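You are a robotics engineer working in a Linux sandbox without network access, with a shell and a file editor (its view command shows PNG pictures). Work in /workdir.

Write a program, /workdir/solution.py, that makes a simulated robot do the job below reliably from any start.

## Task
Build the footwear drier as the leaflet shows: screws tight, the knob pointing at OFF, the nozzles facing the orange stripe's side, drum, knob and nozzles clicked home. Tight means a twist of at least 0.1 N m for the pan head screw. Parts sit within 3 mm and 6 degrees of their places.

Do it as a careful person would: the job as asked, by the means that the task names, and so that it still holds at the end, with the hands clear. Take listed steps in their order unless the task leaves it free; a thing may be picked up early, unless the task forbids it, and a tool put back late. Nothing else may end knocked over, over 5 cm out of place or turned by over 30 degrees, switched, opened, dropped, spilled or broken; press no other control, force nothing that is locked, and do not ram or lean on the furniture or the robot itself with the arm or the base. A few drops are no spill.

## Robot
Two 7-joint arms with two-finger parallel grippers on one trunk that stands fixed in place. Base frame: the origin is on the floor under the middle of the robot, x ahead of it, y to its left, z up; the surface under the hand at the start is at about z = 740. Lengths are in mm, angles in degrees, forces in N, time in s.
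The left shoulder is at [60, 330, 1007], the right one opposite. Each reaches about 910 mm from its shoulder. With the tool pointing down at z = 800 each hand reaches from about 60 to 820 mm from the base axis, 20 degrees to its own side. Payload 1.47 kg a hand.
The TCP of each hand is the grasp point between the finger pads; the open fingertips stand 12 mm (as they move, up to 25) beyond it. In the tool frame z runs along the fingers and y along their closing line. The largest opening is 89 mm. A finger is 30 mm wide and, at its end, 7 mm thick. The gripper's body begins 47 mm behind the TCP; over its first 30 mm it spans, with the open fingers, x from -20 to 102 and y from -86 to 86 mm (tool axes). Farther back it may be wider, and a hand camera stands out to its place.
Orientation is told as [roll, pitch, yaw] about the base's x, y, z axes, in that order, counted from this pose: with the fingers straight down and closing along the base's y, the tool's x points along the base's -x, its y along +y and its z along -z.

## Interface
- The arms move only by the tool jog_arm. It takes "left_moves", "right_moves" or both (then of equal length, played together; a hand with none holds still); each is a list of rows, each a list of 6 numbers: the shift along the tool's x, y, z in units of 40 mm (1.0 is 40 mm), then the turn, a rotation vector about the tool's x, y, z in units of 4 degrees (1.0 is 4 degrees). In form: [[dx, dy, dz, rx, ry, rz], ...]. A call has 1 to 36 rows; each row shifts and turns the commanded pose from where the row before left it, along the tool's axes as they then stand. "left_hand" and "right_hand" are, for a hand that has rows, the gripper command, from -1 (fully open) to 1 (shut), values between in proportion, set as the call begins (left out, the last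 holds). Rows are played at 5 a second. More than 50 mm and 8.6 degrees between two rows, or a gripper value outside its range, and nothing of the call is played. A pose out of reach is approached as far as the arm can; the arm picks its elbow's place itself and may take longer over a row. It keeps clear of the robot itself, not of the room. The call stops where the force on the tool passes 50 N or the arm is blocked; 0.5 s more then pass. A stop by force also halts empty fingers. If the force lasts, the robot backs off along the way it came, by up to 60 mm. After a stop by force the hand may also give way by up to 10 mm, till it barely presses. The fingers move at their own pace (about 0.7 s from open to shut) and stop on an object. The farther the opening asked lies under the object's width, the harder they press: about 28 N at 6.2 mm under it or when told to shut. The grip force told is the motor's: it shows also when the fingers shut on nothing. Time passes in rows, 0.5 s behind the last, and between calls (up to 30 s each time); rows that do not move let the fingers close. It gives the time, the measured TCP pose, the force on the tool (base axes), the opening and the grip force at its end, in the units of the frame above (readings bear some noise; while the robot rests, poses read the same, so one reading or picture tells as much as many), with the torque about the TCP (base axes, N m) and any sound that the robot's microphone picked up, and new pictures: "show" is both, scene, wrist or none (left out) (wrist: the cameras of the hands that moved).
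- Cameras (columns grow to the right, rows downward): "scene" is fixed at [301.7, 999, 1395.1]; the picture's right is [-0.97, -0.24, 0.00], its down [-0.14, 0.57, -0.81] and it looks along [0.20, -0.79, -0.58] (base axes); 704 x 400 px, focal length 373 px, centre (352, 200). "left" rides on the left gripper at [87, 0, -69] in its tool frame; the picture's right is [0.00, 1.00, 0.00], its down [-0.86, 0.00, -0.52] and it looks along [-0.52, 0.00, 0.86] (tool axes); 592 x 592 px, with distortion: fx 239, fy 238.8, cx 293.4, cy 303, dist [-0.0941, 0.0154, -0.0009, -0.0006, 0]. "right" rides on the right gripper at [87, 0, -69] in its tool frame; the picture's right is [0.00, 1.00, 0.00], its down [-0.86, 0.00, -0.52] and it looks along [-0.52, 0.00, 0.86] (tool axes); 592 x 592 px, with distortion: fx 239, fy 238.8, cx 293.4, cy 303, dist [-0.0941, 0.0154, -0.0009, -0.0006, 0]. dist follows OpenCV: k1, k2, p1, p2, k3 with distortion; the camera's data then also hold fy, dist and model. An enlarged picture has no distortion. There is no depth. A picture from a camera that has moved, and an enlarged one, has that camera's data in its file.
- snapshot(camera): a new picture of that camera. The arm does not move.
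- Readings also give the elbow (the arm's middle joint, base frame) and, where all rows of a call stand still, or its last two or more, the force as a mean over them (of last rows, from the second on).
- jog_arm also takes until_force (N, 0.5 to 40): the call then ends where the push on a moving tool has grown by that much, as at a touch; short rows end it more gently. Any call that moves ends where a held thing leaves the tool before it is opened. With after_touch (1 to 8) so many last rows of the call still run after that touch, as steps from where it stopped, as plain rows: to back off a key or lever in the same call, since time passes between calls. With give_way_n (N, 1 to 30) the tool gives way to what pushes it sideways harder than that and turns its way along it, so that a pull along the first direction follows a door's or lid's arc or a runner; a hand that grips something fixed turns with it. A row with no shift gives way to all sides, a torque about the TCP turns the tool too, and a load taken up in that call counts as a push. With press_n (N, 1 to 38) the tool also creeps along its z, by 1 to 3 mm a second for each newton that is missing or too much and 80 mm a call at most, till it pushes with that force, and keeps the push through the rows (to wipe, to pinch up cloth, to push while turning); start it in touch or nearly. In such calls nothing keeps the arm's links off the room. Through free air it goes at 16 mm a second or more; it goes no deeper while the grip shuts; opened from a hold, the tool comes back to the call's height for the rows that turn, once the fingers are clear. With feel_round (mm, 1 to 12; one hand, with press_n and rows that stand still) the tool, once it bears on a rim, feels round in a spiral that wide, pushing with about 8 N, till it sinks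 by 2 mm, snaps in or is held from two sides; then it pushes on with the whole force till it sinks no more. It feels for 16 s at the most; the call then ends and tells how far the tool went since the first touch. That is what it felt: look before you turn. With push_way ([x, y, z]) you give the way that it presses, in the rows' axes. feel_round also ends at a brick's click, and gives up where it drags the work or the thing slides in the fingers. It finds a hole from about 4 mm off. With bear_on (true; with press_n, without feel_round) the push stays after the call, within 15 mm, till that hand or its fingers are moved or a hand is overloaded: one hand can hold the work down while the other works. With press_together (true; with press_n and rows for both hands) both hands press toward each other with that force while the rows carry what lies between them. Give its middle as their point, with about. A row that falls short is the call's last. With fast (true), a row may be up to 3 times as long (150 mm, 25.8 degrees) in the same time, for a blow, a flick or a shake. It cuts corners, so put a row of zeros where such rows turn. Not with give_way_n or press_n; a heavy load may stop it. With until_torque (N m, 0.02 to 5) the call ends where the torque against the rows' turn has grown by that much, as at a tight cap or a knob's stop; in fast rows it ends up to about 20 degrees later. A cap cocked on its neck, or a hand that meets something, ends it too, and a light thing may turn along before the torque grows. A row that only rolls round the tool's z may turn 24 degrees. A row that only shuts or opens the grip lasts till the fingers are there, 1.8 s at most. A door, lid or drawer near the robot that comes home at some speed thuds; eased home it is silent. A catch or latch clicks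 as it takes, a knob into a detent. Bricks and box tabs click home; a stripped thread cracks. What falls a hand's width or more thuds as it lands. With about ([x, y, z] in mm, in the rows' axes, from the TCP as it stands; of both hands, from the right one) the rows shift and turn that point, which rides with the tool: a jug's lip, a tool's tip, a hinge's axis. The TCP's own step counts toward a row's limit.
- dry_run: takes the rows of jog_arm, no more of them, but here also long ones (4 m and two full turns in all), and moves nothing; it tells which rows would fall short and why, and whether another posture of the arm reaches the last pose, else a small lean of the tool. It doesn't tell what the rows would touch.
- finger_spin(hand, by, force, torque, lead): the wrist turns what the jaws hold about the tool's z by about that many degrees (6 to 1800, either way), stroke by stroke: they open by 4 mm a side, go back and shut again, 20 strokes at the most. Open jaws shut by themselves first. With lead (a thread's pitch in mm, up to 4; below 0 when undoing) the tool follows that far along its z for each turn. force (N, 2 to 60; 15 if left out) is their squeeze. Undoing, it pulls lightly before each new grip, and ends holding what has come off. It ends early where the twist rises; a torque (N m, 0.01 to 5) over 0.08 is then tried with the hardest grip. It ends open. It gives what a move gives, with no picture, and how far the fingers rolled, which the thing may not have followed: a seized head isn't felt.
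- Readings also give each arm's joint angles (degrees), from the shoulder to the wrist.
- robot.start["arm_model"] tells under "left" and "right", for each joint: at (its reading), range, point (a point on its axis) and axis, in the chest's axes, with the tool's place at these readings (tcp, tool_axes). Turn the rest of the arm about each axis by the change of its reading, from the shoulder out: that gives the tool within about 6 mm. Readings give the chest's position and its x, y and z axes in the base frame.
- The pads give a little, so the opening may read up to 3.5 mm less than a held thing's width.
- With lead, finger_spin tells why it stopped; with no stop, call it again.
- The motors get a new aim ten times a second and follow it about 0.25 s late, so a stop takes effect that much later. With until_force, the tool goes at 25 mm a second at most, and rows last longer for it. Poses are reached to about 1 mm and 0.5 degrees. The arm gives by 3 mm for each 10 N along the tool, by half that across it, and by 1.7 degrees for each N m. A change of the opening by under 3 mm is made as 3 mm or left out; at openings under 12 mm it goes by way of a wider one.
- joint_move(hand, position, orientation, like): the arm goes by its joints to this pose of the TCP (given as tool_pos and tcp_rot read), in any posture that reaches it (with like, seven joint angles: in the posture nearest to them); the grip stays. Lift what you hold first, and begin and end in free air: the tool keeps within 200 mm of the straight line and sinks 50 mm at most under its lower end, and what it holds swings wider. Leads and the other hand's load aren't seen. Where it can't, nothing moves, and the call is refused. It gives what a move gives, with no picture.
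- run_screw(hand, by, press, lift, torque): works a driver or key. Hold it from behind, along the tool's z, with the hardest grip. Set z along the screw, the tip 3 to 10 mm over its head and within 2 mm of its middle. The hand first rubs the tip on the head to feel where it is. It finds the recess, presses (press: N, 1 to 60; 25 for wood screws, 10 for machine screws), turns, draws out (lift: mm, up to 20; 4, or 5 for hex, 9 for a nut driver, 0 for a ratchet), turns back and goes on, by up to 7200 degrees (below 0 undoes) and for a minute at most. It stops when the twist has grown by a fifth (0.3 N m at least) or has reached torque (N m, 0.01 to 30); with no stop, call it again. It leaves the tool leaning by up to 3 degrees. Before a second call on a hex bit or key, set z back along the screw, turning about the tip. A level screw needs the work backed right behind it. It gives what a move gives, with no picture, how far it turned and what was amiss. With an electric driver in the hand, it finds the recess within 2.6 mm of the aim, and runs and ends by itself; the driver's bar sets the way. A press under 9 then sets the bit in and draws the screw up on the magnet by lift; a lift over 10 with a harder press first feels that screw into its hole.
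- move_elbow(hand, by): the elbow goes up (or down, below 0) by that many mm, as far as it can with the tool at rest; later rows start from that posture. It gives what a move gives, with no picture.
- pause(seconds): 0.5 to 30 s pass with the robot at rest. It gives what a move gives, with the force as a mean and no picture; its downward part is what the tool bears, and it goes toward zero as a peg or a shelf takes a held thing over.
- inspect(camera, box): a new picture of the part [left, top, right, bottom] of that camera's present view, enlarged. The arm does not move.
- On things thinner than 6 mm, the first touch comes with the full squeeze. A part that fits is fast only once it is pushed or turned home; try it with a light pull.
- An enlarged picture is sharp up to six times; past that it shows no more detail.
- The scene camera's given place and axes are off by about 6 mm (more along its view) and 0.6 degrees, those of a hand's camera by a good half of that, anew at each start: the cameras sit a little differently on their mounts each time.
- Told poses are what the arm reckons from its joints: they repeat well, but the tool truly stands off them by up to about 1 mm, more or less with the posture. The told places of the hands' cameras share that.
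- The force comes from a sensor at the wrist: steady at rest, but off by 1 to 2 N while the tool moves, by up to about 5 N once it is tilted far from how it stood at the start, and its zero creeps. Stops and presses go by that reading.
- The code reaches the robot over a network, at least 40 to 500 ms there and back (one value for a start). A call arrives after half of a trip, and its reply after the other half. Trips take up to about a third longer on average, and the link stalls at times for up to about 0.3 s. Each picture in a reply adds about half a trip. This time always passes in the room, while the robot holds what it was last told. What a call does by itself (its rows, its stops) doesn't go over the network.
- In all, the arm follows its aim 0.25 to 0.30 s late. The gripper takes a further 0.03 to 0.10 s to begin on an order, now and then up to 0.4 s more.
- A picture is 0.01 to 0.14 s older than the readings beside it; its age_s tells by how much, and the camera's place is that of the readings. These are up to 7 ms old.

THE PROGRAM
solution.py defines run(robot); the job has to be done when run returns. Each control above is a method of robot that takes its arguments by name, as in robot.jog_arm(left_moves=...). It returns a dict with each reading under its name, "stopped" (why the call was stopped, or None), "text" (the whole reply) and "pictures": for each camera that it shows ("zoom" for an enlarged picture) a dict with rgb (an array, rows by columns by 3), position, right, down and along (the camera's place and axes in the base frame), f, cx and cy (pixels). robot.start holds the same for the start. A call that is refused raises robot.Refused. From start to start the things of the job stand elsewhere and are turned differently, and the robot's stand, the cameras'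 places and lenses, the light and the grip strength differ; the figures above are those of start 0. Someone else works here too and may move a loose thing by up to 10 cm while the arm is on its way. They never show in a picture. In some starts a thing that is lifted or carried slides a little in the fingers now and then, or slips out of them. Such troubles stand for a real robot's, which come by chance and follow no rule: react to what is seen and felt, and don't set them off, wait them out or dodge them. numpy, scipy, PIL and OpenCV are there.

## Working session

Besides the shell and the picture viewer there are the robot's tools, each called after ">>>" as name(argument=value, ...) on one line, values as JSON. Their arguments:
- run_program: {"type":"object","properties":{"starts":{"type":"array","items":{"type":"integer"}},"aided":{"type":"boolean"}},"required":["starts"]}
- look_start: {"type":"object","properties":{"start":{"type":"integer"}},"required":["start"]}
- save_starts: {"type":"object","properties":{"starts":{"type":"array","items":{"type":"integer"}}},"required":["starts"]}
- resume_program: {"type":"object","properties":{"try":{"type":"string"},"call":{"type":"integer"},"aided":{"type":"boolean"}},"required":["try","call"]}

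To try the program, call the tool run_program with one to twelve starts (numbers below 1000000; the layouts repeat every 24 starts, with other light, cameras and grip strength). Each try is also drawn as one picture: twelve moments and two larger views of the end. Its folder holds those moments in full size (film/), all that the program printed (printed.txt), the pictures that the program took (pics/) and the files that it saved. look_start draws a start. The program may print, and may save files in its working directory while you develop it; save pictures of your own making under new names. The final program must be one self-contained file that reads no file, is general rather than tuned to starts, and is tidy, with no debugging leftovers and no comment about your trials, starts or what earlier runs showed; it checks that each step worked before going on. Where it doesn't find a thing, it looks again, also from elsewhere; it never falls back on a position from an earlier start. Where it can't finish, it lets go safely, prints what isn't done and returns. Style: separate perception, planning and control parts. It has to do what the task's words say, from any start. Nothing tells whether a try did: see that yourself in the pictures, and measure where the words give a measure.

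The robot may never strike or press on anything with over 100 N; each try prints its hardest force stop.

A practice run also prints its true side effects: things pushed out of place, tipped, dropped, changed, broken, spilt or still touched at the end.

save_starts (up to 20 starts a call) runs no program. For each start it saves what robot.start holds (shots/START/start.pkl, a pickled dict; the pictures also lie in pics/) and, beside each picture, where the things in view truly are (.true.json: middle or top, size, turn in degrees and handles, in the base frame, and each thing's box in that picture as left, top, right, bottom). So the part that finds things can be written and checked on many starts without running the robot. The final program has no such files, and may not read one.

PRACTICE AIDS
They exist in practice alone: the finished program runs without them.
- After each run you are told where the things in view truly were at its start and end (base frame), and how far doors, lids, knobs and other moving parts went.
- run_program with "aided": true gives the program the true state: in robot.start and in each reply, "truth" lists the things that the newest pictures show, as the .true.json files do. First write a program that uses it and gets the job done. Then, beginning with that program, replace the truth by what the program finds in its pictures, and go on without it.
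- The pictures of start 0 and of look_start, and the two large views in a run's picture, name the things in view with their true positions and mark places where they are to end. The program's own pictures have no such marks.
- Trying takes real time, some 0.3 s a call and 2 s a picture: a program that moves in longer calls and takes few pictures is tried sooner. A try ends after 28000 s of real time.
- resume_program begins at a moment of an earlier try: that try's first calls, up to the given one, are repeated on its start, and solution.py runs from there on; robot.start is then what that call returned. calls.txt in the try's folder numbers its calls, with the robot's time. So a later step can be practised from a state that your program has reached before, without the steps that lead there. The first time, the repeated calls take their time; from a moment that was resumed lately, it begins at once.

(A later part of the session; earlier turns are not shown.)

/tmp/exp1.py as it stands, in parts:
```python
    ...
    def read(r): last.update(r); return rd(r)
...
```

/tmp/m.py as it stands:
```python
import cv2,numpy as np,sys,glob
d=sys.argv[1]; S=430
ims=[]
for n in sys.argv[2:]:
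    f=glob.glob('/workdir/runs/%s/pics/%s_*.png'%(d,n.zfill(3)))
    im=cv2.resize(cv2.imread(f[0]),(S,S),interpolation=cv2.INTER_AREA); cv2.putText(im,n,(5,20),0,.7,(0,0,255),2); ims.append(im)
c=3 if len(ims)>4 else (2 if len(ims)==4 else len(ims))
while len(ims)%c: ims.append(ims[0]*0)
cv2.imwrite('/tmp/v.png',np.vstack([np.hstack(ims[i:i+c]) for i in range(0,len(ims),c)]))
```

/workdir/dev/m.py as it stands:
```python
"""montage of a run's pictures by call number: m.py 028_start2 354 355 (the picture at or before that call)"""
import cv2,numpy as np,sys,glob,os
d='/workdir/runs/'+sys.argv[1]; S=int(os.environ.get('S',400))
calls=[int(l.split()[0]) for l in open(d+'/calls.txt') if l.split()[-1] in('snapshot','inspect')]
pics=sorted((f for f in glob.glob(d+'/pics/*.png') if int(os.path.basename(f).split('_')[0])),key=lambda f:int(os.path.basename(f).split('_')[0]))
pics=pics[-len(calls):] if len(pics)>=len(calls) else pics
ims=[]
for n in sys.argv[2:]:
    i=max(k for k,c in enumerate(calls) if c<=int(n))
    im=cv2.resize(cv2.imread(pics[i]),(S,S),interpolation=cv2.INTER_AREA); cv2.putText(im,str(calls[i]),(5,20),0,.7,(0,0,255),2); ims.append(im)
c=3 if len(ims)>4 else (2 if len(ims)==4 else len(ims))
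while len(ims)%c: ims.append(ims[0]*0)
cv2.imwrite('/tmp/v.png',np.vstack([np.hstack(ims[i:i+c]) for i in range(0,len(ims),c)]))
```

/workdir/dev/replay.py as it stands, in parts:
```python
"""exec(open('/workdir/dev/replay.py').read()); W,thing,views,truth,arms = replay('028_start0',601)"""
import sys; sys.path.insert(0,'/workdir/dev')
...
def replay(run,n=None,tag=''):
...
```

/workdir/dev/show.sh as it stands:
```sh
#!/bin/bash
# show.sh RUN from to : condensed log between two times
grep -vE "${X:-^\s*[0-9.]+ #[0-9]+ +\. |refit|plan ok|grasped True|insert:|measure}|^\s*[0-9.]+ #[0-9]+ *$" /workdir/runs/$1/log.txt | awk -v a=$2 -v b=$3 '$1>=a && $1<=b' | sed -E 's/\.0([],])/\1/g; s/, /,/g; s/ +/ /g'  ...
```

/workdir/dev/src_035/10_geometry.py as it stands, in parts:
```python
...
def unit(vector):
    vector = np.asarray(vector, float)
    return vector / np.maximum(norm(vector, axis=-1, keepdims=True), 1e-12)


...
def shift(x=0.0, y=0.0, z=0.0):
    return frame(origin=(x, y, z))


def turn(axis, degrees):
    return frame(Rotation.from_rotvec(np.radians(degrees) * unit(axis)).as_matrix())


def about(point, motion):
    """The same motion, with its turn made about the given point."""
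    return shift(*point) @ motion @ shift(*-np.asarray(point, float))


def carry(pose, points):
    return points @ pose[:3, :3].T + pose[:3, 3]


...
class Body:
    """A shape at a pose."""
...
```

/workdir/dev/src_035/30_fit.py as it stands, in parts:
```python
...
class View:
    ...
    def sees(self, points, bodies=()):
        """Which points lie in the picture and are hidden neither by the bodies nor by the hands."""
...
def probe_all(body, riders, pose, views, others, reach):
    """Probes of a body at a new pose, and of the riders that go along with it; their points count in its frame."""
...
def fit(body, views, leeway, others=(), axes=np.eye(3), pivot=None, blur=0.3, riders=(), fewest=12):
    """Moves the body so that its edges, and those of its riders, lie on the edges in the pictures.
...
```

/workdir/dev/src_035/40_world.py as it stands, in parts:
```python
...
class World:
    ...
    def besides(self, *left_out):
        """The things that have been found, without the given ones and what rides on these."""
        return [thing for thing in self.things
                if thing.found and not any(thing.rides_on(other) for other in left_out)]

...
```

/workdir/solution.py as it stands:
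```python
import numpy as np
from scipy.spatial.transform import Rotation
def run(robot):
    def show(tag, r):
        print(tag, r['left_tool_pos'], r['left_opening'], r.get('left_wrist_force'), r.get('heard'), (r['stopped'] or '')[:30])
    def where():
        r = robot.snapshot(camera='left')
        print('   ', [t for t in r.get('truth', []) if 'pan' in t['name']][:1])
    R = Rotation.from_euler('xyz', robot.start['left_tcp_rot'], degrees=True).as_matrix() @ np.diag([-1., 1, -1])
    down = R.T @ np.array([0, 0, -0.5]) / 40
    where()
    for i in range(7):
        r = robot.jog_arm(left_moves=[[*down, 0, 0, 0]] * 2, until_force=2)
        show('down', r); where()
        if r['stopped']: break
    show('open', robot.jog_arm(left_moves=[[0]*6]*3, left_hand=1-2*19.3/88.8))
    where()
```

>>> resume_program(try="035_start7", call=450, aided=true)

```text
start 7: the program ran to its end; ended at 805 s after 9 calls; force stops 0; side effects: none; picture: runs/037_start7/film.png
truly, at the start (base frame, mm): drier case middle [710.0, 279.0, 769.0], turned -91.0 degrees; blower motor middle [490.0, 207.0, 755.0], turned -128.0 degrees; clockwork timer middle [585.0, 134.0, 771.0], turned -82.0 degrees; air filter middle [513.0, 64.0, 760.0], turned -13.0 degrees; heater block middle [621.0, -59.0, 760.0], turned 0.0 degrees; heater block middle [530.0, -143.0, 760.0], turned 67.0 degrees; socket plate middle [768.0, 620.0, 755.0], turned 59.0 degrees; scent pod middle [496.0, 295.0, 752.0], turned 135.0 degrees; long pipe middle [760.0, -126.0, 830.0], turned -90.0 degrees; long pipe middle [760.0, -62.0, 830.0], turned -90.0 degrees; short pipe middle [842.0, -219.0, 790.0], turned 48.0 degrees; short pipe middle [546.0, -60.0, 790.0], turned -61.0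 degrees; blower drum middle [571.0, 260.0, 748.0], turned 85.0 degrees; pan head screw middle [491.0, 692.0, 744.0], turned -24.0 degrees; pan head screw middle [510.0, 503.0, 744.0], turned 151.0 degrees; timer knob middle [456.0, 400.0, 748.0], turned 59.0 degrees
truly, at the end (base frame, mm): drier case middle [619.0, 355.0, 769.0], turned -91.0 degrees; clockwork timer middle [571.0, 356.0, 779.0], turned -2.0 degrees; socket plate middle [620.0, 355.0, 807.0], turned -91.0 degrees; scent pod middle [626.0, 728.0, 752.0], turned -161.0 degrees; long pipe middle [760.0, -126.0, 830.0], turned -90.0 degrees; long pipe middle [760.0, -62.0, 830.0], turned -90.0 degrees; short pipe middle [842.0, -219.0, 790.0], turned 48.0 degrees; short pipe middle [546.0, -60.0, 790.0], turned -61.0 degrees; pan head screw middle [617.0, 259.0, 798.0], turned 67.0 degrees; timer knob middle [456.0, 400.0, 748.0], turned 59.0 degrees; air nozzle middle [679.0, 97.0, 755.0], turned 180.0 degrees; air nozzle middle [589.0, 53.0, 756.0], turned 66.0 degrees; air nozzle middle [678.0, 14.0, 755.0], turned 48.0 degrees; air nozzle middle [676.0, -144.0, 755.0], turned -108.0 degrees; drier leaflet middle [965.0, 212.0, 873.0], turned -104.0 degrees; pipe stand middle [760.0, -30.0, 756.0], turned -90.0 degrees
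    [{'name': 'pan head screw', 'centre': [619.0, 260.0, 804.0], 'size': [11.0, 11.0, 20.0], 'yaw': 60.0, 'tilt': 1, 'foot_top_z': [794.0, 814.0]}]
down [628.4, 275.7, 828.8] 10.3 [-0.2, -0.2, -0.2] None 
    [{'name': 'pan head screw', 'centre': [619.0, 260.0, 803.0], 'size': [11.0, 11.0, 20.0], 'yaw': 60.0, 'tilt': 1, 'foot_top_z': [793.0, 813.0]}]
down [628.2, 275.9, 827.8] 10.3 [-0.6, -0.2, 0.1] None 
    [{'name': 'pan head screw', 'centre': [619.0, 260.0, 802.0], 'size': [11.0, 11.0, 20.0], 'yaw': 60.0, 'tilt': 1, 'foot_top_z': [792.0, 812.0]}]
down [628.0, 275.9, 827.6] 10.3 [-0.4, -0.5, 0.1] None stopped in row 2 (left hand): 
    [{'name': 'pan head screw', 'centre': [619.0, 260.0, 802.0], 'size': [11.0, 11.0, 20.0], 'yaw': 60.0, 'tilt': 1, 'foot_top_z': [792.0, 812.0]}]
open [628.1, 275.8, 827.6] 19.7 [-0.1, -0.5, -0.2] None 
    [{'name': 'pan head screw', 'centre': [617.0, 259.0, 798.0], 'size': [11.0, 11.0, 20.0], 'yaw': 67.0, 'tilt': 0, 'foot_top_z': [788.0, 808.0]}]
```

```bash
cd /workdir; cp /tmp/sol_035.py solution.py; X='^\s*[0-9.]+ #[0-9]+ +\. |plan ok|grasped True|insert:|measure (plate|drum|heater|filter|timer|screw )|refit (case|plate)' N=60 W=1500 dev/show.sh 035_start22 1240 2330 | sed -E 's/\[([0-9.]+,[0-9.]+),[0-9.,]{12,}\]/[\1..]/' | grep -v "refit jig" | cut -c1-130
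```

```text
1263.4 #477 held screwdriver [0.72,0.8] d[3.3,1.5,-3.9,0.3,1.4,-0] 
1263.4 #477 driven fast True sunk 6.0 
1263.4 #477 STEP 15 install screwdriver cpu 102 rss 353
1266.9 #481 held screwdriver [0.83,0.8] d[1.6,1.1,-0.1,0.1,1.4,0] 
1275.6 #484 TROUBLE the screwdriver slipped out of the fingers
1276.8 #485 CHECK case
1282.2 #492 EXAMINE screwdriver [479,445,884]
1290.5 #496 locate screwdriver 0.69 at [474,541,816] d[-2.2,60.5,-48.2,-52.7,-26.2,0] 
1299.9 #500 locate screwdriver 0.67 at [474,541,819] d[1,-0.4,2.3,0.3,0.1,0] 
1299.9 #500 GRASP screwdriver l c2.8 w32 lean 13/45 tw 55/-106 [472,575,855]->[443,593,944] FINAL
1305.1 #504 locate screwdriver 0.74 at [475,540,818] d[0.5,-0.5,-1,0.1,-0.1,0] 
1322.9 #513 held screwdriver [0.76,0.78] d[-0.2,0,-0,-0,-0.1,-0] 
1434.2 #569 TROUBLE the screwdriver does not go into its seat
1436.6 #573 held screwdriver [0.76,0.77] d[0.9,-0.2,-0,-0.1,0.2,-0] 
1447.1 #579 held screwdriver [0.76,0.77] d[0.1,-0.1,-0,-0.2,-0,-0] 
1560.8 #638 measure screwdriver [0.6,0.58,0.29,0.51] d[1.2,0.4,-4.4,3.6,1.3,0] 
1567.5 #642 measure screwdriver [0.64,0.67,0.28,0.43] d[-1.2,0.7,-0.3,-0,-0,0] 
1574.4 #646 measure screwdriver [0.58,0.58,0.24,0.33] d[0.3,0.8,0.2,0,-0,0] 
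1574.4 #646 TROUBLE the screwdriver is not in its seat
1574.4 #646 SURVEY ((0,0),180)
1638.0 #680 REVIEW; missing [] 
1638.0 #680 CHECK case
1650.7 #689 CHECK jig
1670.0 #698 measure screwdriver [0.66,0.66,0.35,0.58] d[8.4,-5.7,-7.8,6.9,3.2,0] 
1676.3 #703 measure screwdriver [0.57,0.57,0.28,0.37] d[-0.4,0.3,0.1,0,0,-0] 
1681.2 #707 measure screwdriver [0.59,0.58,0.3,0.4] d[0.1,0.2,0.2,-0,0,-0] 
1681.2 #707 EXAMINE screwdriver [451,596,896]
1686.5 #711 locate screwdriver 0.71 at [516,613,756] d[44.7,-19.8,-97.4,-69,57.8,0.2] 
1694.5 #715 locate screwdriver 0.72 at [516,613,755] d[-0,0,-1.5,0,-0.1,0] 
1694.5 #715 GRASP screwdriver l c6.9 w32 lean 33/56 tw 16/-130 [534,647,775]->[434,608,934] FINAL
1703.0 #719 locate screwdriver 0.75 at [516,612,755] d[-0.9,-1.3,0.1,0.3,0.2,0] 
1722.6 #729 held screwdriver [0.82,0.81] d[-1.1,-0.3,-0.1,-0.6,-0.1,-0] 
1840.5 #787 TROUBLE the screwdriver does not go into its seat
1842.9 #791 held screwdriver [0.76,0.76] d[-1.7,2,0,0.2,2,0] 
1854.6 #797 held screwdriver [0.74,0.77] d[0.2,-0.1,-0.1,0,-0.1,-0] 
1947.4 #849 TROUBLE the screwdriver does not go into its seat
1949.7 #853 held screwdriver [0.75,0.72] d[0.2,-0.5,0,0.1,0.4,-0] 
1963.7 #860 held screwdriver [0.79,0.76] d[-0.7,-0.4,0.3,-0.4,0.8,0] 
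2055.7 #912 TROUBLE the screwdriver does not go into its seat
2058.0 #916 held screwdriver [0.78,0.77] d[0.1,-1,-0.1,-0.3,-1.1,0] 
2073.2 #923 held screwdriver [0.8,0.79] d[0.3,-1.4,0,0.7,0.8,0] 
2190.2 #981 TROUBLE the screwdriver does not go into its seat
2192.6 #985 held screwdriver [0.78,0.79] d[0.8,-0.8,-0.1,0,0.6,-0] 
2214.9 #995 CHECK case
2232.1 #1005 GRASP screwdriver l c5.6 w32 lean 56/33 tw -127/-34 [652,636,775]->[457,586,942] FINAL
2244.4 #1010 locate screwdriver 0.68 at [688,607,752] d[3.2,2.8,-6.7,0.6,-2.6,0] 
2244.4 #1010 grasped False o 44.7 
```

```bash
cd /workdir; X='plan ok|grasped True|measure (plate|drum|heater|filter|timer|screw )|refit (case|plate)' N=45 W=1500 dev/show.sh 035_start2 985 1130 | sed -E 's/\[([0-9.]+,[0-9.]+),[0-9.,]{12,}\]/[\1..]/' | cut -c1-130
```

```text
 990.4 #370 . l move by=172 [492.6,642.2,1037.7] F [0,0.2,-0.1] o 33.2 
 991.8 #373 held screwdriver [0.77,0.77] d[0.4,-0.1,0,-0,-0.1,0] 
 991.8 #373 refit jig True 0.66 d[0.3,1,0.3,0,0,-0.3] 
 991.8 #373 insert: tool z at place 943.6 entry 73.0 loose 0.0 idle 0.0
1001.2 #375 . l jog_ until=4 [491.6,642.3,986.3] F [-0.7,0.2,-0.2] o 33.2 
1008.2 #376 . l jog_ until=4 [492.3,642,942.4] F [-0.5,0.3,0] o 33.2 
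1011.5 #377 . l jog_ press=6.02 [492,642.2,920.2] F [-0.8,0.5,-0.4] o 33.2 
1014.8 #378 TROUBLE the screwdriver has given way in the fingers
1017.6 #382 held screwdriver [0.78,0.77] d[0.1,0.2,-0,0.1,-0.1,-0] 
1028.8 #386 . l move by=59.5 [483.6,653.9,1038.8] F [0.2,0,0.1] o 33.2 
1030.2 #389 held screwdriver [0.77,0.77] d[-0.5,-0.4,-0,0.3,0,-0] 
1030.2 #389 refit jig True 0.59 d[0.1,0.3,0.5,-0,-0,0.1] 
1030.2 #389 insert: tool z at place 944.1 entry 73.0 loose 0.0 idle -0.1
1039.6 #391 . l jog_ until=4 [484.6,654.3,987.3] F [0.1,0.2,0.3] o 33.2 
1046.5 #392 . l jog_ until=4 [484.7,653.9,943] F [0.8,0.2,-0.1] o 33.2 
1049.8 #393 . l jog_ press=6 [484.8,654.7,929.6] F [-0.1,-0.1,0.2] o 33.2 
1052.9 #394 TROUBLE the screwdriver has given way in the fingers
1055.7 #398 held screwdriver [0.77,0.78] d[-0.3,-0,0,0.2,-0,-0] 
1068.1 #401 . l move by=273 [491.1,638.3,1038.3] F [-1.1,-0.3,-0.6] o 33.2 
1069.6 #404 held screwdriver [0.8,0.8] d[0.3,-0.3,0,0,-0.2,-0] 
1069.6 #404 refit jig True 0.64 d[0,-0.5,-0.5,0,0,-0.1] 
1069.6 #404 insert: tool z at place 943.5 entry 73.0 loose 0.0 idle -0.9
1079.0 #406 . l jog_ until=4 [489.6,638.1,986.7] F [-1.2,0.3,-1.1] o 33.2 
1086.0 #407 . l jog_ until=4 [488.5,637.8,942.3] F [-1.4,0.3,-0.7] o 33.2 
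1089.3 #408 . l jog_ press=6 [488.3,638,912.2] F [-1.4,0.3,-0.6] o 33.2 
1092.5 #409 TROUBLE the screwdriver has given way in the fingers
1095.3 #413 held screwdriver [0.8,0.8] d[0.1,-0.1,-0,0,-0.1,-0] 
1103.5 #417 . l jog_ until=6 [682.4,645.6,991.8] F [-1,0.3,-0.6] o 33.2 
1106.8 #418 . l jog_ until=6 [682.4,644.5,935.6] F [-1,0.2,-1.3] o 33.2 
1110.1 #419 . l jog_ until=3 [681.8,645.1,927.4] F [-1.1,0.4,-0.8] o 33.2 
1116.6 #420 . l jog_ until=3 [683.5,644.1,872.4] F [-1.2,0.2,-0.7] o 33.2 
1121.4 #423 SURVEY ((0,0),180)
```

```bash
cd /workdir; X='plan ok|grasped True|measure (plate|drum|heater|filter|timer|screw )|refit (case|plate)' N=16 W=1500 dev/show.sh 035_start2 770 990 | sed -E 's/\[([0-9.]+,[0-9.]+),[0-9.,]{12,}\]/[\1..]/' | cut -c1-130;  S=330 python3 dev/m.py 035_start2 372 373 381 382 412 423
```

```text
 804.6 #356 . l run_ by=3.6e+03 [618.7,244.8,987.9] F [0.3,-0.2,-1.1] o 34.0 592.0
 856.7 #357 . l run_ by=3.6e+03 [618.9,246.5,987.5] F [0.2,-0.4,-1.1] o 34.0 629.0
 905.7 #358 . l run_ by=3.6e+03 [618.9,243.9,984.1] F [0.3,-0.4,-0.9] o 33.2 731.0
 968.8 #359 . l run_ by=3.6e+03 [617.2,244.7,983.4] F [0.6,-1.1,-1.2] o 33.2 the bit has found no recess 
 972.8 #364 held screwdriver [0.5,0.58..] d[6.9,-83.1,39.1,0.7,61.3,-0.1] 
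 972.8 #364 driven fast False sunk 0.0 
 978.6 #368 held screwdriver [0.79,0.78] d[0.1,0,-0,-0,-0.1,0] 
```

View /tmp/v.png

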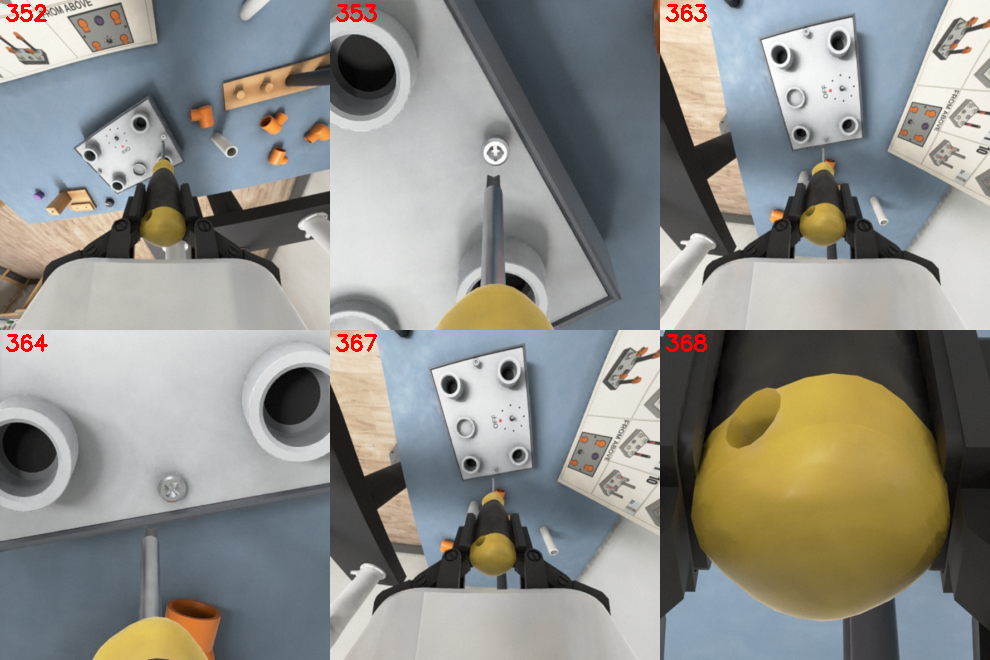

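```bash
cd /workdir; X='plan ok|grasped True|measure (plate|drum|heater|filter|timer)|refit (case|plate)' N=16 W=1500 dev/show.sh 035_start2 715 770 | sed -E 's/\[([0-9.]+,[0-9.]+),[0-9.,]{12,}\]/[\1..]/' | cut -c1-130; dev/c.sh 035_start2 354 362 | cut -c1-170; grep -n "def driver_shape" -A8 dev/src/20_models.py; S=330 python3 dev/m.py 035_start2 352 353 363 364 367 368
```

```text
 722.6 #341 . l jog_ until=12 [486.2,646.1,1002.1] F [0.2,-0.2,-0.3] o 44.8 
 724.0 #344 refit jig True 0.75 d[-1,-1.5,-0.8,-0,0,0.2] 
 724.0 #344 refit screwdriver True 0.81 d[-1.6,-2.1,-0.8,0.3,-0.2,0] 
 730.1 #346 . l jog_ until=8 [483.9,643.6,931.3] F [0,-0.3,0.1] o 44.8 
 740.2 #350 . l jog_ until=12 [621.6,245.6,1014] F [-0.1,-0.4,-0.9] o 34.0 
 741.5 #353 held screwdriver [0.77,0.78] d[-0.8,0.3,0.4,0.3,0.3,-0] 
 741.5 #353 measure screw [0.68,0.67,0.72,0.77] d[-0.5,1,-2.8,-0.4,0.3,-0] ERR[-2.1,0.3,-2.4] tilt 0/0 
354 744.3 l {n: 1} [622.8,245.8,1003.1] [-0.2,0.0,165.4] [0.1,-0.3,-0.5] 34.0  
355 745.6 l {n: 2} [623.2,245.3,993.3] [-0.1,0.0,165.4] [-0.2,-0.4,-0.9] 34.0  
356 804.6 run_screw l {hand: left,by: 3600,press: 10,lift: 4,torque: 0.2} [618.7,244.8,987.9] [0.7,0.2,17.2] [0.3,-0.2,-1.1] 34.0  []
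357 856.7 run_screw l {hand: left,by: 3600,press: 10,lift: 4,torque: 0.2} [618.9,246.5,987.5] [0.1,1.8,29.6] [0.2,-0.4,-1.1] 34.0  []
358 905.7 run_screw l {hand: left,by: 3600,press: 10,lift: 4,torque: 0.2} [618.9,243.9,984.1] [0.2,2.1,45.7] [0.3,-0.4,-0.9] 33.2  []
359 968.8 run_screw l {hand: left,by: 3600,press: 10,lift: 4,torque: 0.2} [617.2,244.7,983.4] [-0.3,2.3,-85.5] [0.6,-1.1,-1.2] 33.2  the bit has found
360 970.1 l {n: 2} [616.7,245.0,991.8] [-0.3,2.3,-85.5] [0.5,-0.3,-1.7] 33.2  
361 971.4 l {n: 1} [616.9,244.9,1013.3] [-0.3,2.3,-85.5] [0.4,-0.9,-0.8] 33.2  
362 972.8 pause l {seconds: 0.5} [616.8,245.0,1013.4] [-0.3,2.3,-85.5] [0.6,-0.7,-0.9] 33.2  []
96:def driver_shape():
97-    """The screwdriver stands on its tip. Its handle is not quite round."""
98-    return Shape([Solid(lathe((0.8, 0), (3, 4), (3, 102))),
99-                  Solid(lathe((6, 102), (11.5, 105), (13.5, 110), (13, 126))),
100-                  Solid(lathe((13, 126), (15.5, 140), (16.8, 155), (16.8, 188.5))),
101-                  Solid(lathe((16.8, 188.5), (16.6, 196), (14.5, 201), (9, 204), (3, 205)), sharp=False)], tolerance=0.8)
102-
103-
104-def easel_shape():
```

View /tmp/v.png

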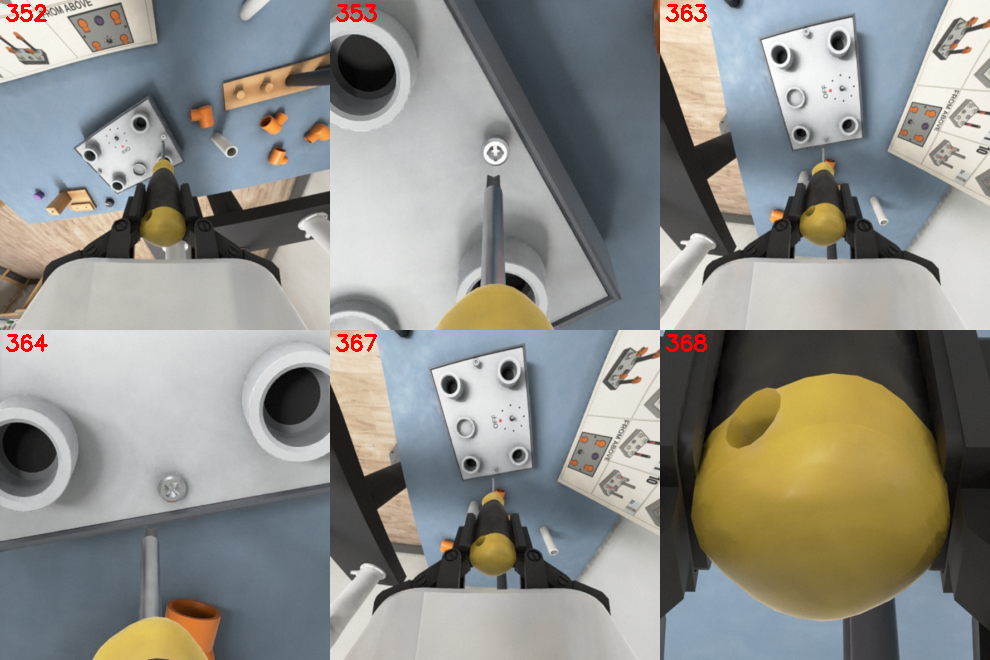

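```bash
cd /workdir; sed -n 1,233p dev/src/30_fit.py | sed -n '/^def fit(/,/^def [a-z_]*(/p' | head -75; grep -n "^def \|^class " dev/src/30_fit.py
```

```text
def fit(body, views, leeway, others=(), axes=np.eye(3), pivot=None, blur=0.3, riders=(), fewest=12):
    """Moves the body so that its edges, and those of its riders, lie on the edges in the pictures.

    The leeway tells how far it may be off in shift and turn, along the given axes through the pivot; the blur,
    how truly the shape is drawn (mm). Returns the new pose and its support: the share of the edge points that
    the pictures bear out, or zero if too few are in view.
    """
    pivot = body.centre if pivot is None else pivot
    leeway = np.asarray(leeway, float)
    basis = np.kron(np.eye(2), axes) * leeway
    stray = max(*leeway[:3], np.radians(leeway[3:].max()) * body.shape.radius)
    state, pose = np.zeros(6), body.pose
    for reach, widths in ((max(2.5 * stray, 2.0), np.geomspace(max(stray / 3, 0.6), 0.6, 3)), (2.0, (0.5, 0.4, 0.3))):
        probes = probe_all(body, riders, pose, views, others, reach)
        count = sum(len(probe.points) for probe in probes)
        if count < fewest:
            return body.pose, 0.0
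        slopes = [probe.slopes(pose, pivot + basis[:3] @ state) @ basis for probe in probes]
        if pose is body.pose:
            scores = sum(probe.scores(GUESSES @ slope.T, widths[0]) for probe, slope in zip(probes, slopes))
            state = GUESSES[np.argmax(scores / count - 0.004 * (GUESSES ** 2).sum(1))].copy()
        slopes = np.vstack(slopes)
        for width in np.repeat(widths, 3):
            pose = about(pivot, pose_of(basis @ state)) @ body.pose
            misses, trust = np.hstack([probe.match(pose, width) for probe in probes])
            weighted = slopes.T * trust * min(1.0, 25 / count) / blur ** 2
            state += np.linalg.solve(weighted @ slopes + np.eye(6), weighted @ misses - state)
        pose = about(pivot, pose_of(basis @ state)) @ body.pose
    return pose, float(np.hstack([probe.match(pose, body.shape.tolerance)[1] for probe in probes]).mean())


def fit_mount(views, mount, opening):
5:class View:
82:class EdgeProbe:
160:def probe_all(body, riders, pose, views, others, reach):
171:def fit(body, views, leeway, others=(), axes=np.eye(3), pivot=None, blur=0.3, riders=(), fewest=12):
202:def fit_mount(views, mount, opening):
213:def fit_tilt(bodies, views, pivot):
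```

```bash
cd /workdir; cat > /tmp/t39.py <<'EOF'
exec(open('/workdir/dev/replay.py').read())
for run,n in (('035_start2',364),('034_start15',1145)):
    W,thing,views,truth,arms=replay(run,n,'held')
    hand, others = thing.base, W.besides(thing)
    line, skin = hand.pose[:3, 1], carry(thing.local, thing.shape.skin)
    pinched = skin[np.argsort(np.maximum(np.abs(skin[:, 0]) - 15, np.abs(skin[:, 2] - 6) - 19).clip(0) - 0.1 * np.abs(skin[:, 1]))[:10]]
    pivot = carry(hand.pose, pinched.mean(0) * (1, 0, 1)); step = min(10, np.degrees(8 / thing.shape.radius)); out=[]
    for slide in (0,10,20,30):
        for angle in np.arange(-70,71,step):
            side = unit(np.cross(line, -Z)); body=Body(thing.shape, shift(z=-slide) @ about(pivot, turn(line, angle)) @ thing.pose)
            pose,s=fit(body,views,(2.5,.4,4,1,step/2,1),others,np.c_[side,line,np.cross(side,line)],pivot)
            cnt=sum(len(p.points) for p in probe_all(Body(thing.shape,pose),(),pose,views,others,2.0))
            out.append((round(s,2),slide,round(angle),cnt,round(views[0].sees(carry(pose,thing.shape.corners),others).mean(),2),np.round(carry(inv(hand.pose)@pose,np.zeros(3))).tolist()))
    print(run,'opening',hand.opening,'tip was',thing.local[:3,3].round())
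    for o in sorted(out,reverse=True)[:5]: print('  ',o)
    print('  near zero', sorted([o for o in out if abs(o[2])<12],reverse=True)[:3])
EOF
python3 /tmp/t39.py; sed -n 40,81p dev/src/30_fit.py; sed -n 160,170p dev/src/30_fit.py
```

```text
035_start2 opening 33.2 tip was [ -2.  -1. 180.]
   (0.81, 0, -66, 76, np.float64(0.98), [-173.0, -1.0, 84.0])
   (0.8, 10, -43, 72, np.float64(0.97), [-142.0, 3.0, 127.0])
   (0.8, 0, -43, 74, np.float64(0.97), [-142.0, -1.0, 127.0])
   (0.8, 0, -48, 64, np.float64(0.97), [-147.0, -1.0, 121.0])
   (0.8, 0, -61, 70, np.float64(0.98), [-171.0, -1.0, 88.0])
  near zero [(0.71, 0, -3, 402, np.float64(0.99), [-16.0, -2.0, 178.0]), (0.71, 0, -7, 401, np.float64(0.99), [-16.0, -2.0, 178.0]), (0.7, 10, -7, 406, np.float64(1.0), [-16.0, -2.0, 179.0])]
034_start15 opening 19.9 tip was [ -7.  -2. 180.]
   (0.74, 10, -34, 62, np.float64(0.85), [-102.0, -5.0, 162.0])
   (0.73, 10, -30, 62, np.float64(0.87), [-101.0, -2.0, 163.0])
   (0.71, 30, -34, 50, np.float64(0.84), [-109.0, -3.0, 161.0])
   (0.7, 20, -25, 68, np.float64(0.84), [-101.0, -5.0, 168.0])
   (0.7, 10, -39, 46, np.float64(0.86), [-114.0, -2.0, 152.0])
  near zero [(0.42, 20, -7, 206, np.float64(0.88), [-31.0, 2.0, 202.0]), (0.41, 30, -7, 199, np.float64(0.85), [-32.0, 3.0, 206.0]), (0.39, 30, 10, 430, np.float64(0.87), [24.0, -4.0, 215.0])]
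            r2 = x * x + y * y
            radial = 1 + r2 * (k1 + r2 * (k2 + r2 * k3)) + 2 * p2 * x + 2 * p1 * y
            x, y = x * radial + p2 * r2, y * radial + p1 * r2
        return x * self.focal[0] + self.middle[0], y * self.focal[1] + self.middle[1], depth

    def _within(self, columns, rows, depths, border):
        return ((columns > border) & (columns < self.size[0] - 1 - border) & (depths > 20)
                & (rows > border) & (rows < self.size[1] - 1 - border))

    def project(self, points):
        return np.stack(self._image_of(points, float)[:2], -1).reshape(points.shape[:-1] + (2,))

    def frames(self, points, border=3):
        return self._within(*self._image_of(points, np.float32), border).reshape(points.shape[:-1])

    def _values(self, image, columns, rows, depths):
        inside = self._within(columns, rows, depths, 0)
        index = ((rows + 0.5).astype(np.int32) * self.size[0] + (columns + 0.5).astype(np.int32)) * inside
        values = image.reshape((-1,) + image.shape[2:])[index]
        values[~inside] = 0
        return values

    def sample(self, image, points):
        """The image's values where the points show; zero outside the picture."""
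        return self._values(image, *self._image_of(points, np.float32)).reshape(points.shape[:-1] + image.shape[2:])

    def sample_along(self, field, points, ends):
        """The same for a complex image, each value turned back by twice the angle of the line from its point to its end."""
        start, end = self._image_of(points, np.float32), self._image_of(ends, np.float32)
        across, down = end[0] - start[0], end[1] - start[1]
        values = self._values(field, *start) * (across - 1j * down) ** 2 / (across * across + down * down + 1e-6)
        return values.reshape(points.shape[:-1])

    def sees(self, points, bodies=()):
        """Which points lie in the picture and are hidden neither by the bodies nor by the hands."""
        seen = self.frames(points)
        for body in (*self.screens, *bodies):
            if seen.any():
                seen[seen] = ~body.hides(self.eye, points[seen])
        return seen


def probe_all(body, riders, pose, views, others, reach):
    """Probes of a body at a new pose, and of the riders that go along with it; their points count in its frame."""
    parts, probes = [Body(part.shape, pose @ inv(body.pose) @ part.pose) for part in (body, *riders)], []
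    for part, view in itertools.product(parts, views):
        probe = EdgeProbe(part, view, [other for other in (*parts, *others) if other is not part], reach)
        if len(probe.points):
            probe.points = carry(inv(pose) @ part.pose, probe.points)
            probes.append(probe)
    return probes
```

```bash
cd /workdir; X='plan ok|grasped True|press=6|until=20' N=24 W=120 dev/show.sh 035_start22 1320 1436; S=330 python3 dev/m.py 035_start22 495 512 513 572 729 923
```

```text
1321.8 #510 . l move by=18.2 [443.2,592.8,1039.2] F [0.4,-0.1,-0.3] o 34.0 
1322.9 #513 held screwdriver [0.76,0.78] d[-0.2,0,-0,-0,-0.1,-0] 
1322.9 #513 refit jig True 0.0 d[0,0,0.1,-0,0,-0] 
1322.9 #513 insert: tool z at place 943.9 entry 73.0 loose 0.0 idle -0.4
1328.6 #515 . l jog_ until=4 [443.8,593.7,1012.2] F [0.6,0,0.6] o 34.0 TOUCH 
1335.5 #517 . l jog_ press=14 [443.5,596.2,1011.6] F [-0.1,0.8,13.8] o 34.0 
1338.2 #518 . l jog_ press=1.5 [443.4,593.6,1012.3] F [0.4,0.3,-0.6] o 34.0 
1342.5 #521 . l jog_ until=4 [444.2,594.4,1018] F [0.2,0.1,0.9] o 34.0 TOUCH 
1349.6 #525 . l jog_ until=4 [441.2,594,1018] F [0.3,0,0.6] o 34.0 TOUCH 
1356.9 #529 . l jog_ until=4 [443.1,595.2,1017.8] F [0.4,0.2,0.8] o 34.0 TOUCH 
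1364.4 #533 . l jog_ until=4 [443.4,592,1017.9] F [0.2,0,0.9] o 34.0 TOUCH 
1372.2 #537 . l jog_ until=4 [446.5,593.7,1011.9] F [0.3,0,0.7] o 34.0 TOUCH 
1379.1 #539 . l jog_ press=14 [446.8,595.2,1011.4] F [0,-0.5,12.9] o 34.0 
1381.8 #540 . l jog_ press=1.5 [446.5,594.2,1011.7] F [0.4,0.1,0.4] o 34.0 
1386.0 #543 . l jog_ until=4 [439.8,593.3,1017.7] F [0.3,-0.2,0.5] o 34.0 TOUCH 
1393.2 #547 . l jog_ until=4 [444.3,595.9,1018] F [0.5,0,0.7] o 34.0 TOUCH 
1400.4 #551 . l jog_ until=4 [441.6,591,1017.6] F [0.4,0.1,0.8] o 34.0 TOUCH 
1408.3 #555 . l jog_ until=4 [444.9,591.4,1018] F [0.6,0,0.4] o 34.0 TOUCH 
1415.6 #559 . l jog_ until=4 [441,595,1017.5] F [0.5,-0.1,0.7] o 34.0 TOUCH 
1422.7 #563 . l jog_ until=4 [448.8,593.6,1017.4] F [0.5,0.3,0.9] o 34.0 TOUCH 
1430.0 #567 . l jog_ until=4 [437.7,593.8,1017.6] F [0.1,0.3,1] o 34.0 TOUCH 
1434.2 #569 TROUBLE the screwdriver does not go into its seat
```

View /tmp/v.png

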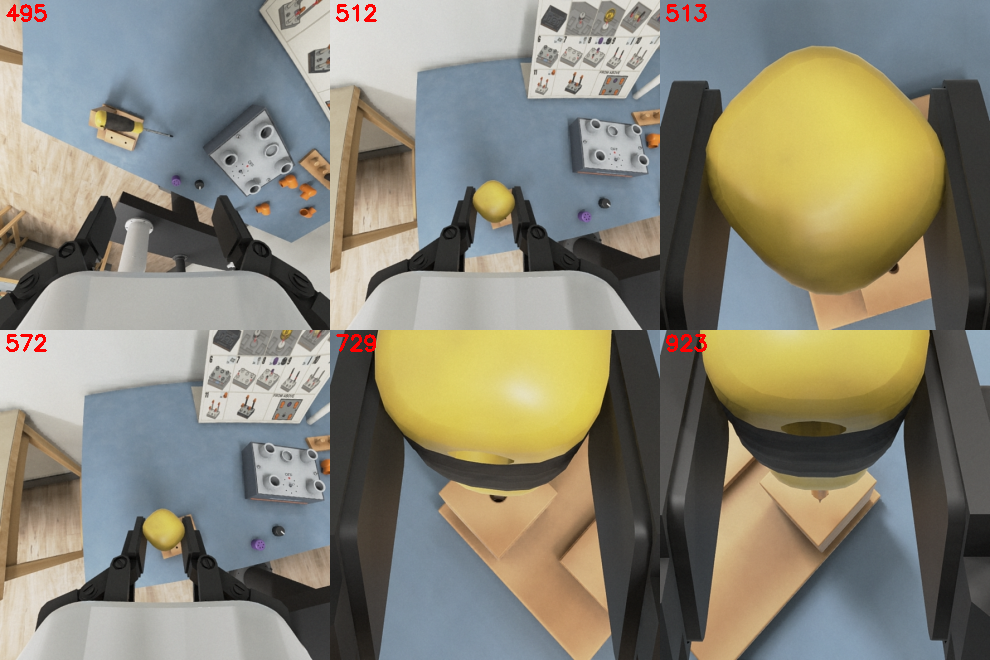

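```bash
cd /workdir; ls dev/src; wc -l dev/src/*; ls runs 2>/dev/null | tail -5; ls
```

```text
10_geometry.py
20_models.py
25_kinds.py
30_fit.py
35_search.py
40_world.py
50_planning.py
60_control.py
65_skills.py
70_job.py
   292 dev/src/10_geometry.py
   167 dev/src/20_models.py
   132 dev/src/25_kinds.py
   233 dev/src/30_fit.py
   486 dev/src/35_search.py
   296 dev/src/40_world.py
   467 dev/src/50_planning.py
   152 dev/src/60_control.py
   574 dev/src/65_skills.py
   225 dev/src/70_job.py
  3024 total
035_start6
035_start7
035_start8
036_start7
037_start7
__pycache__
data
dev
pics
runs
shots
solution.py
start0
```

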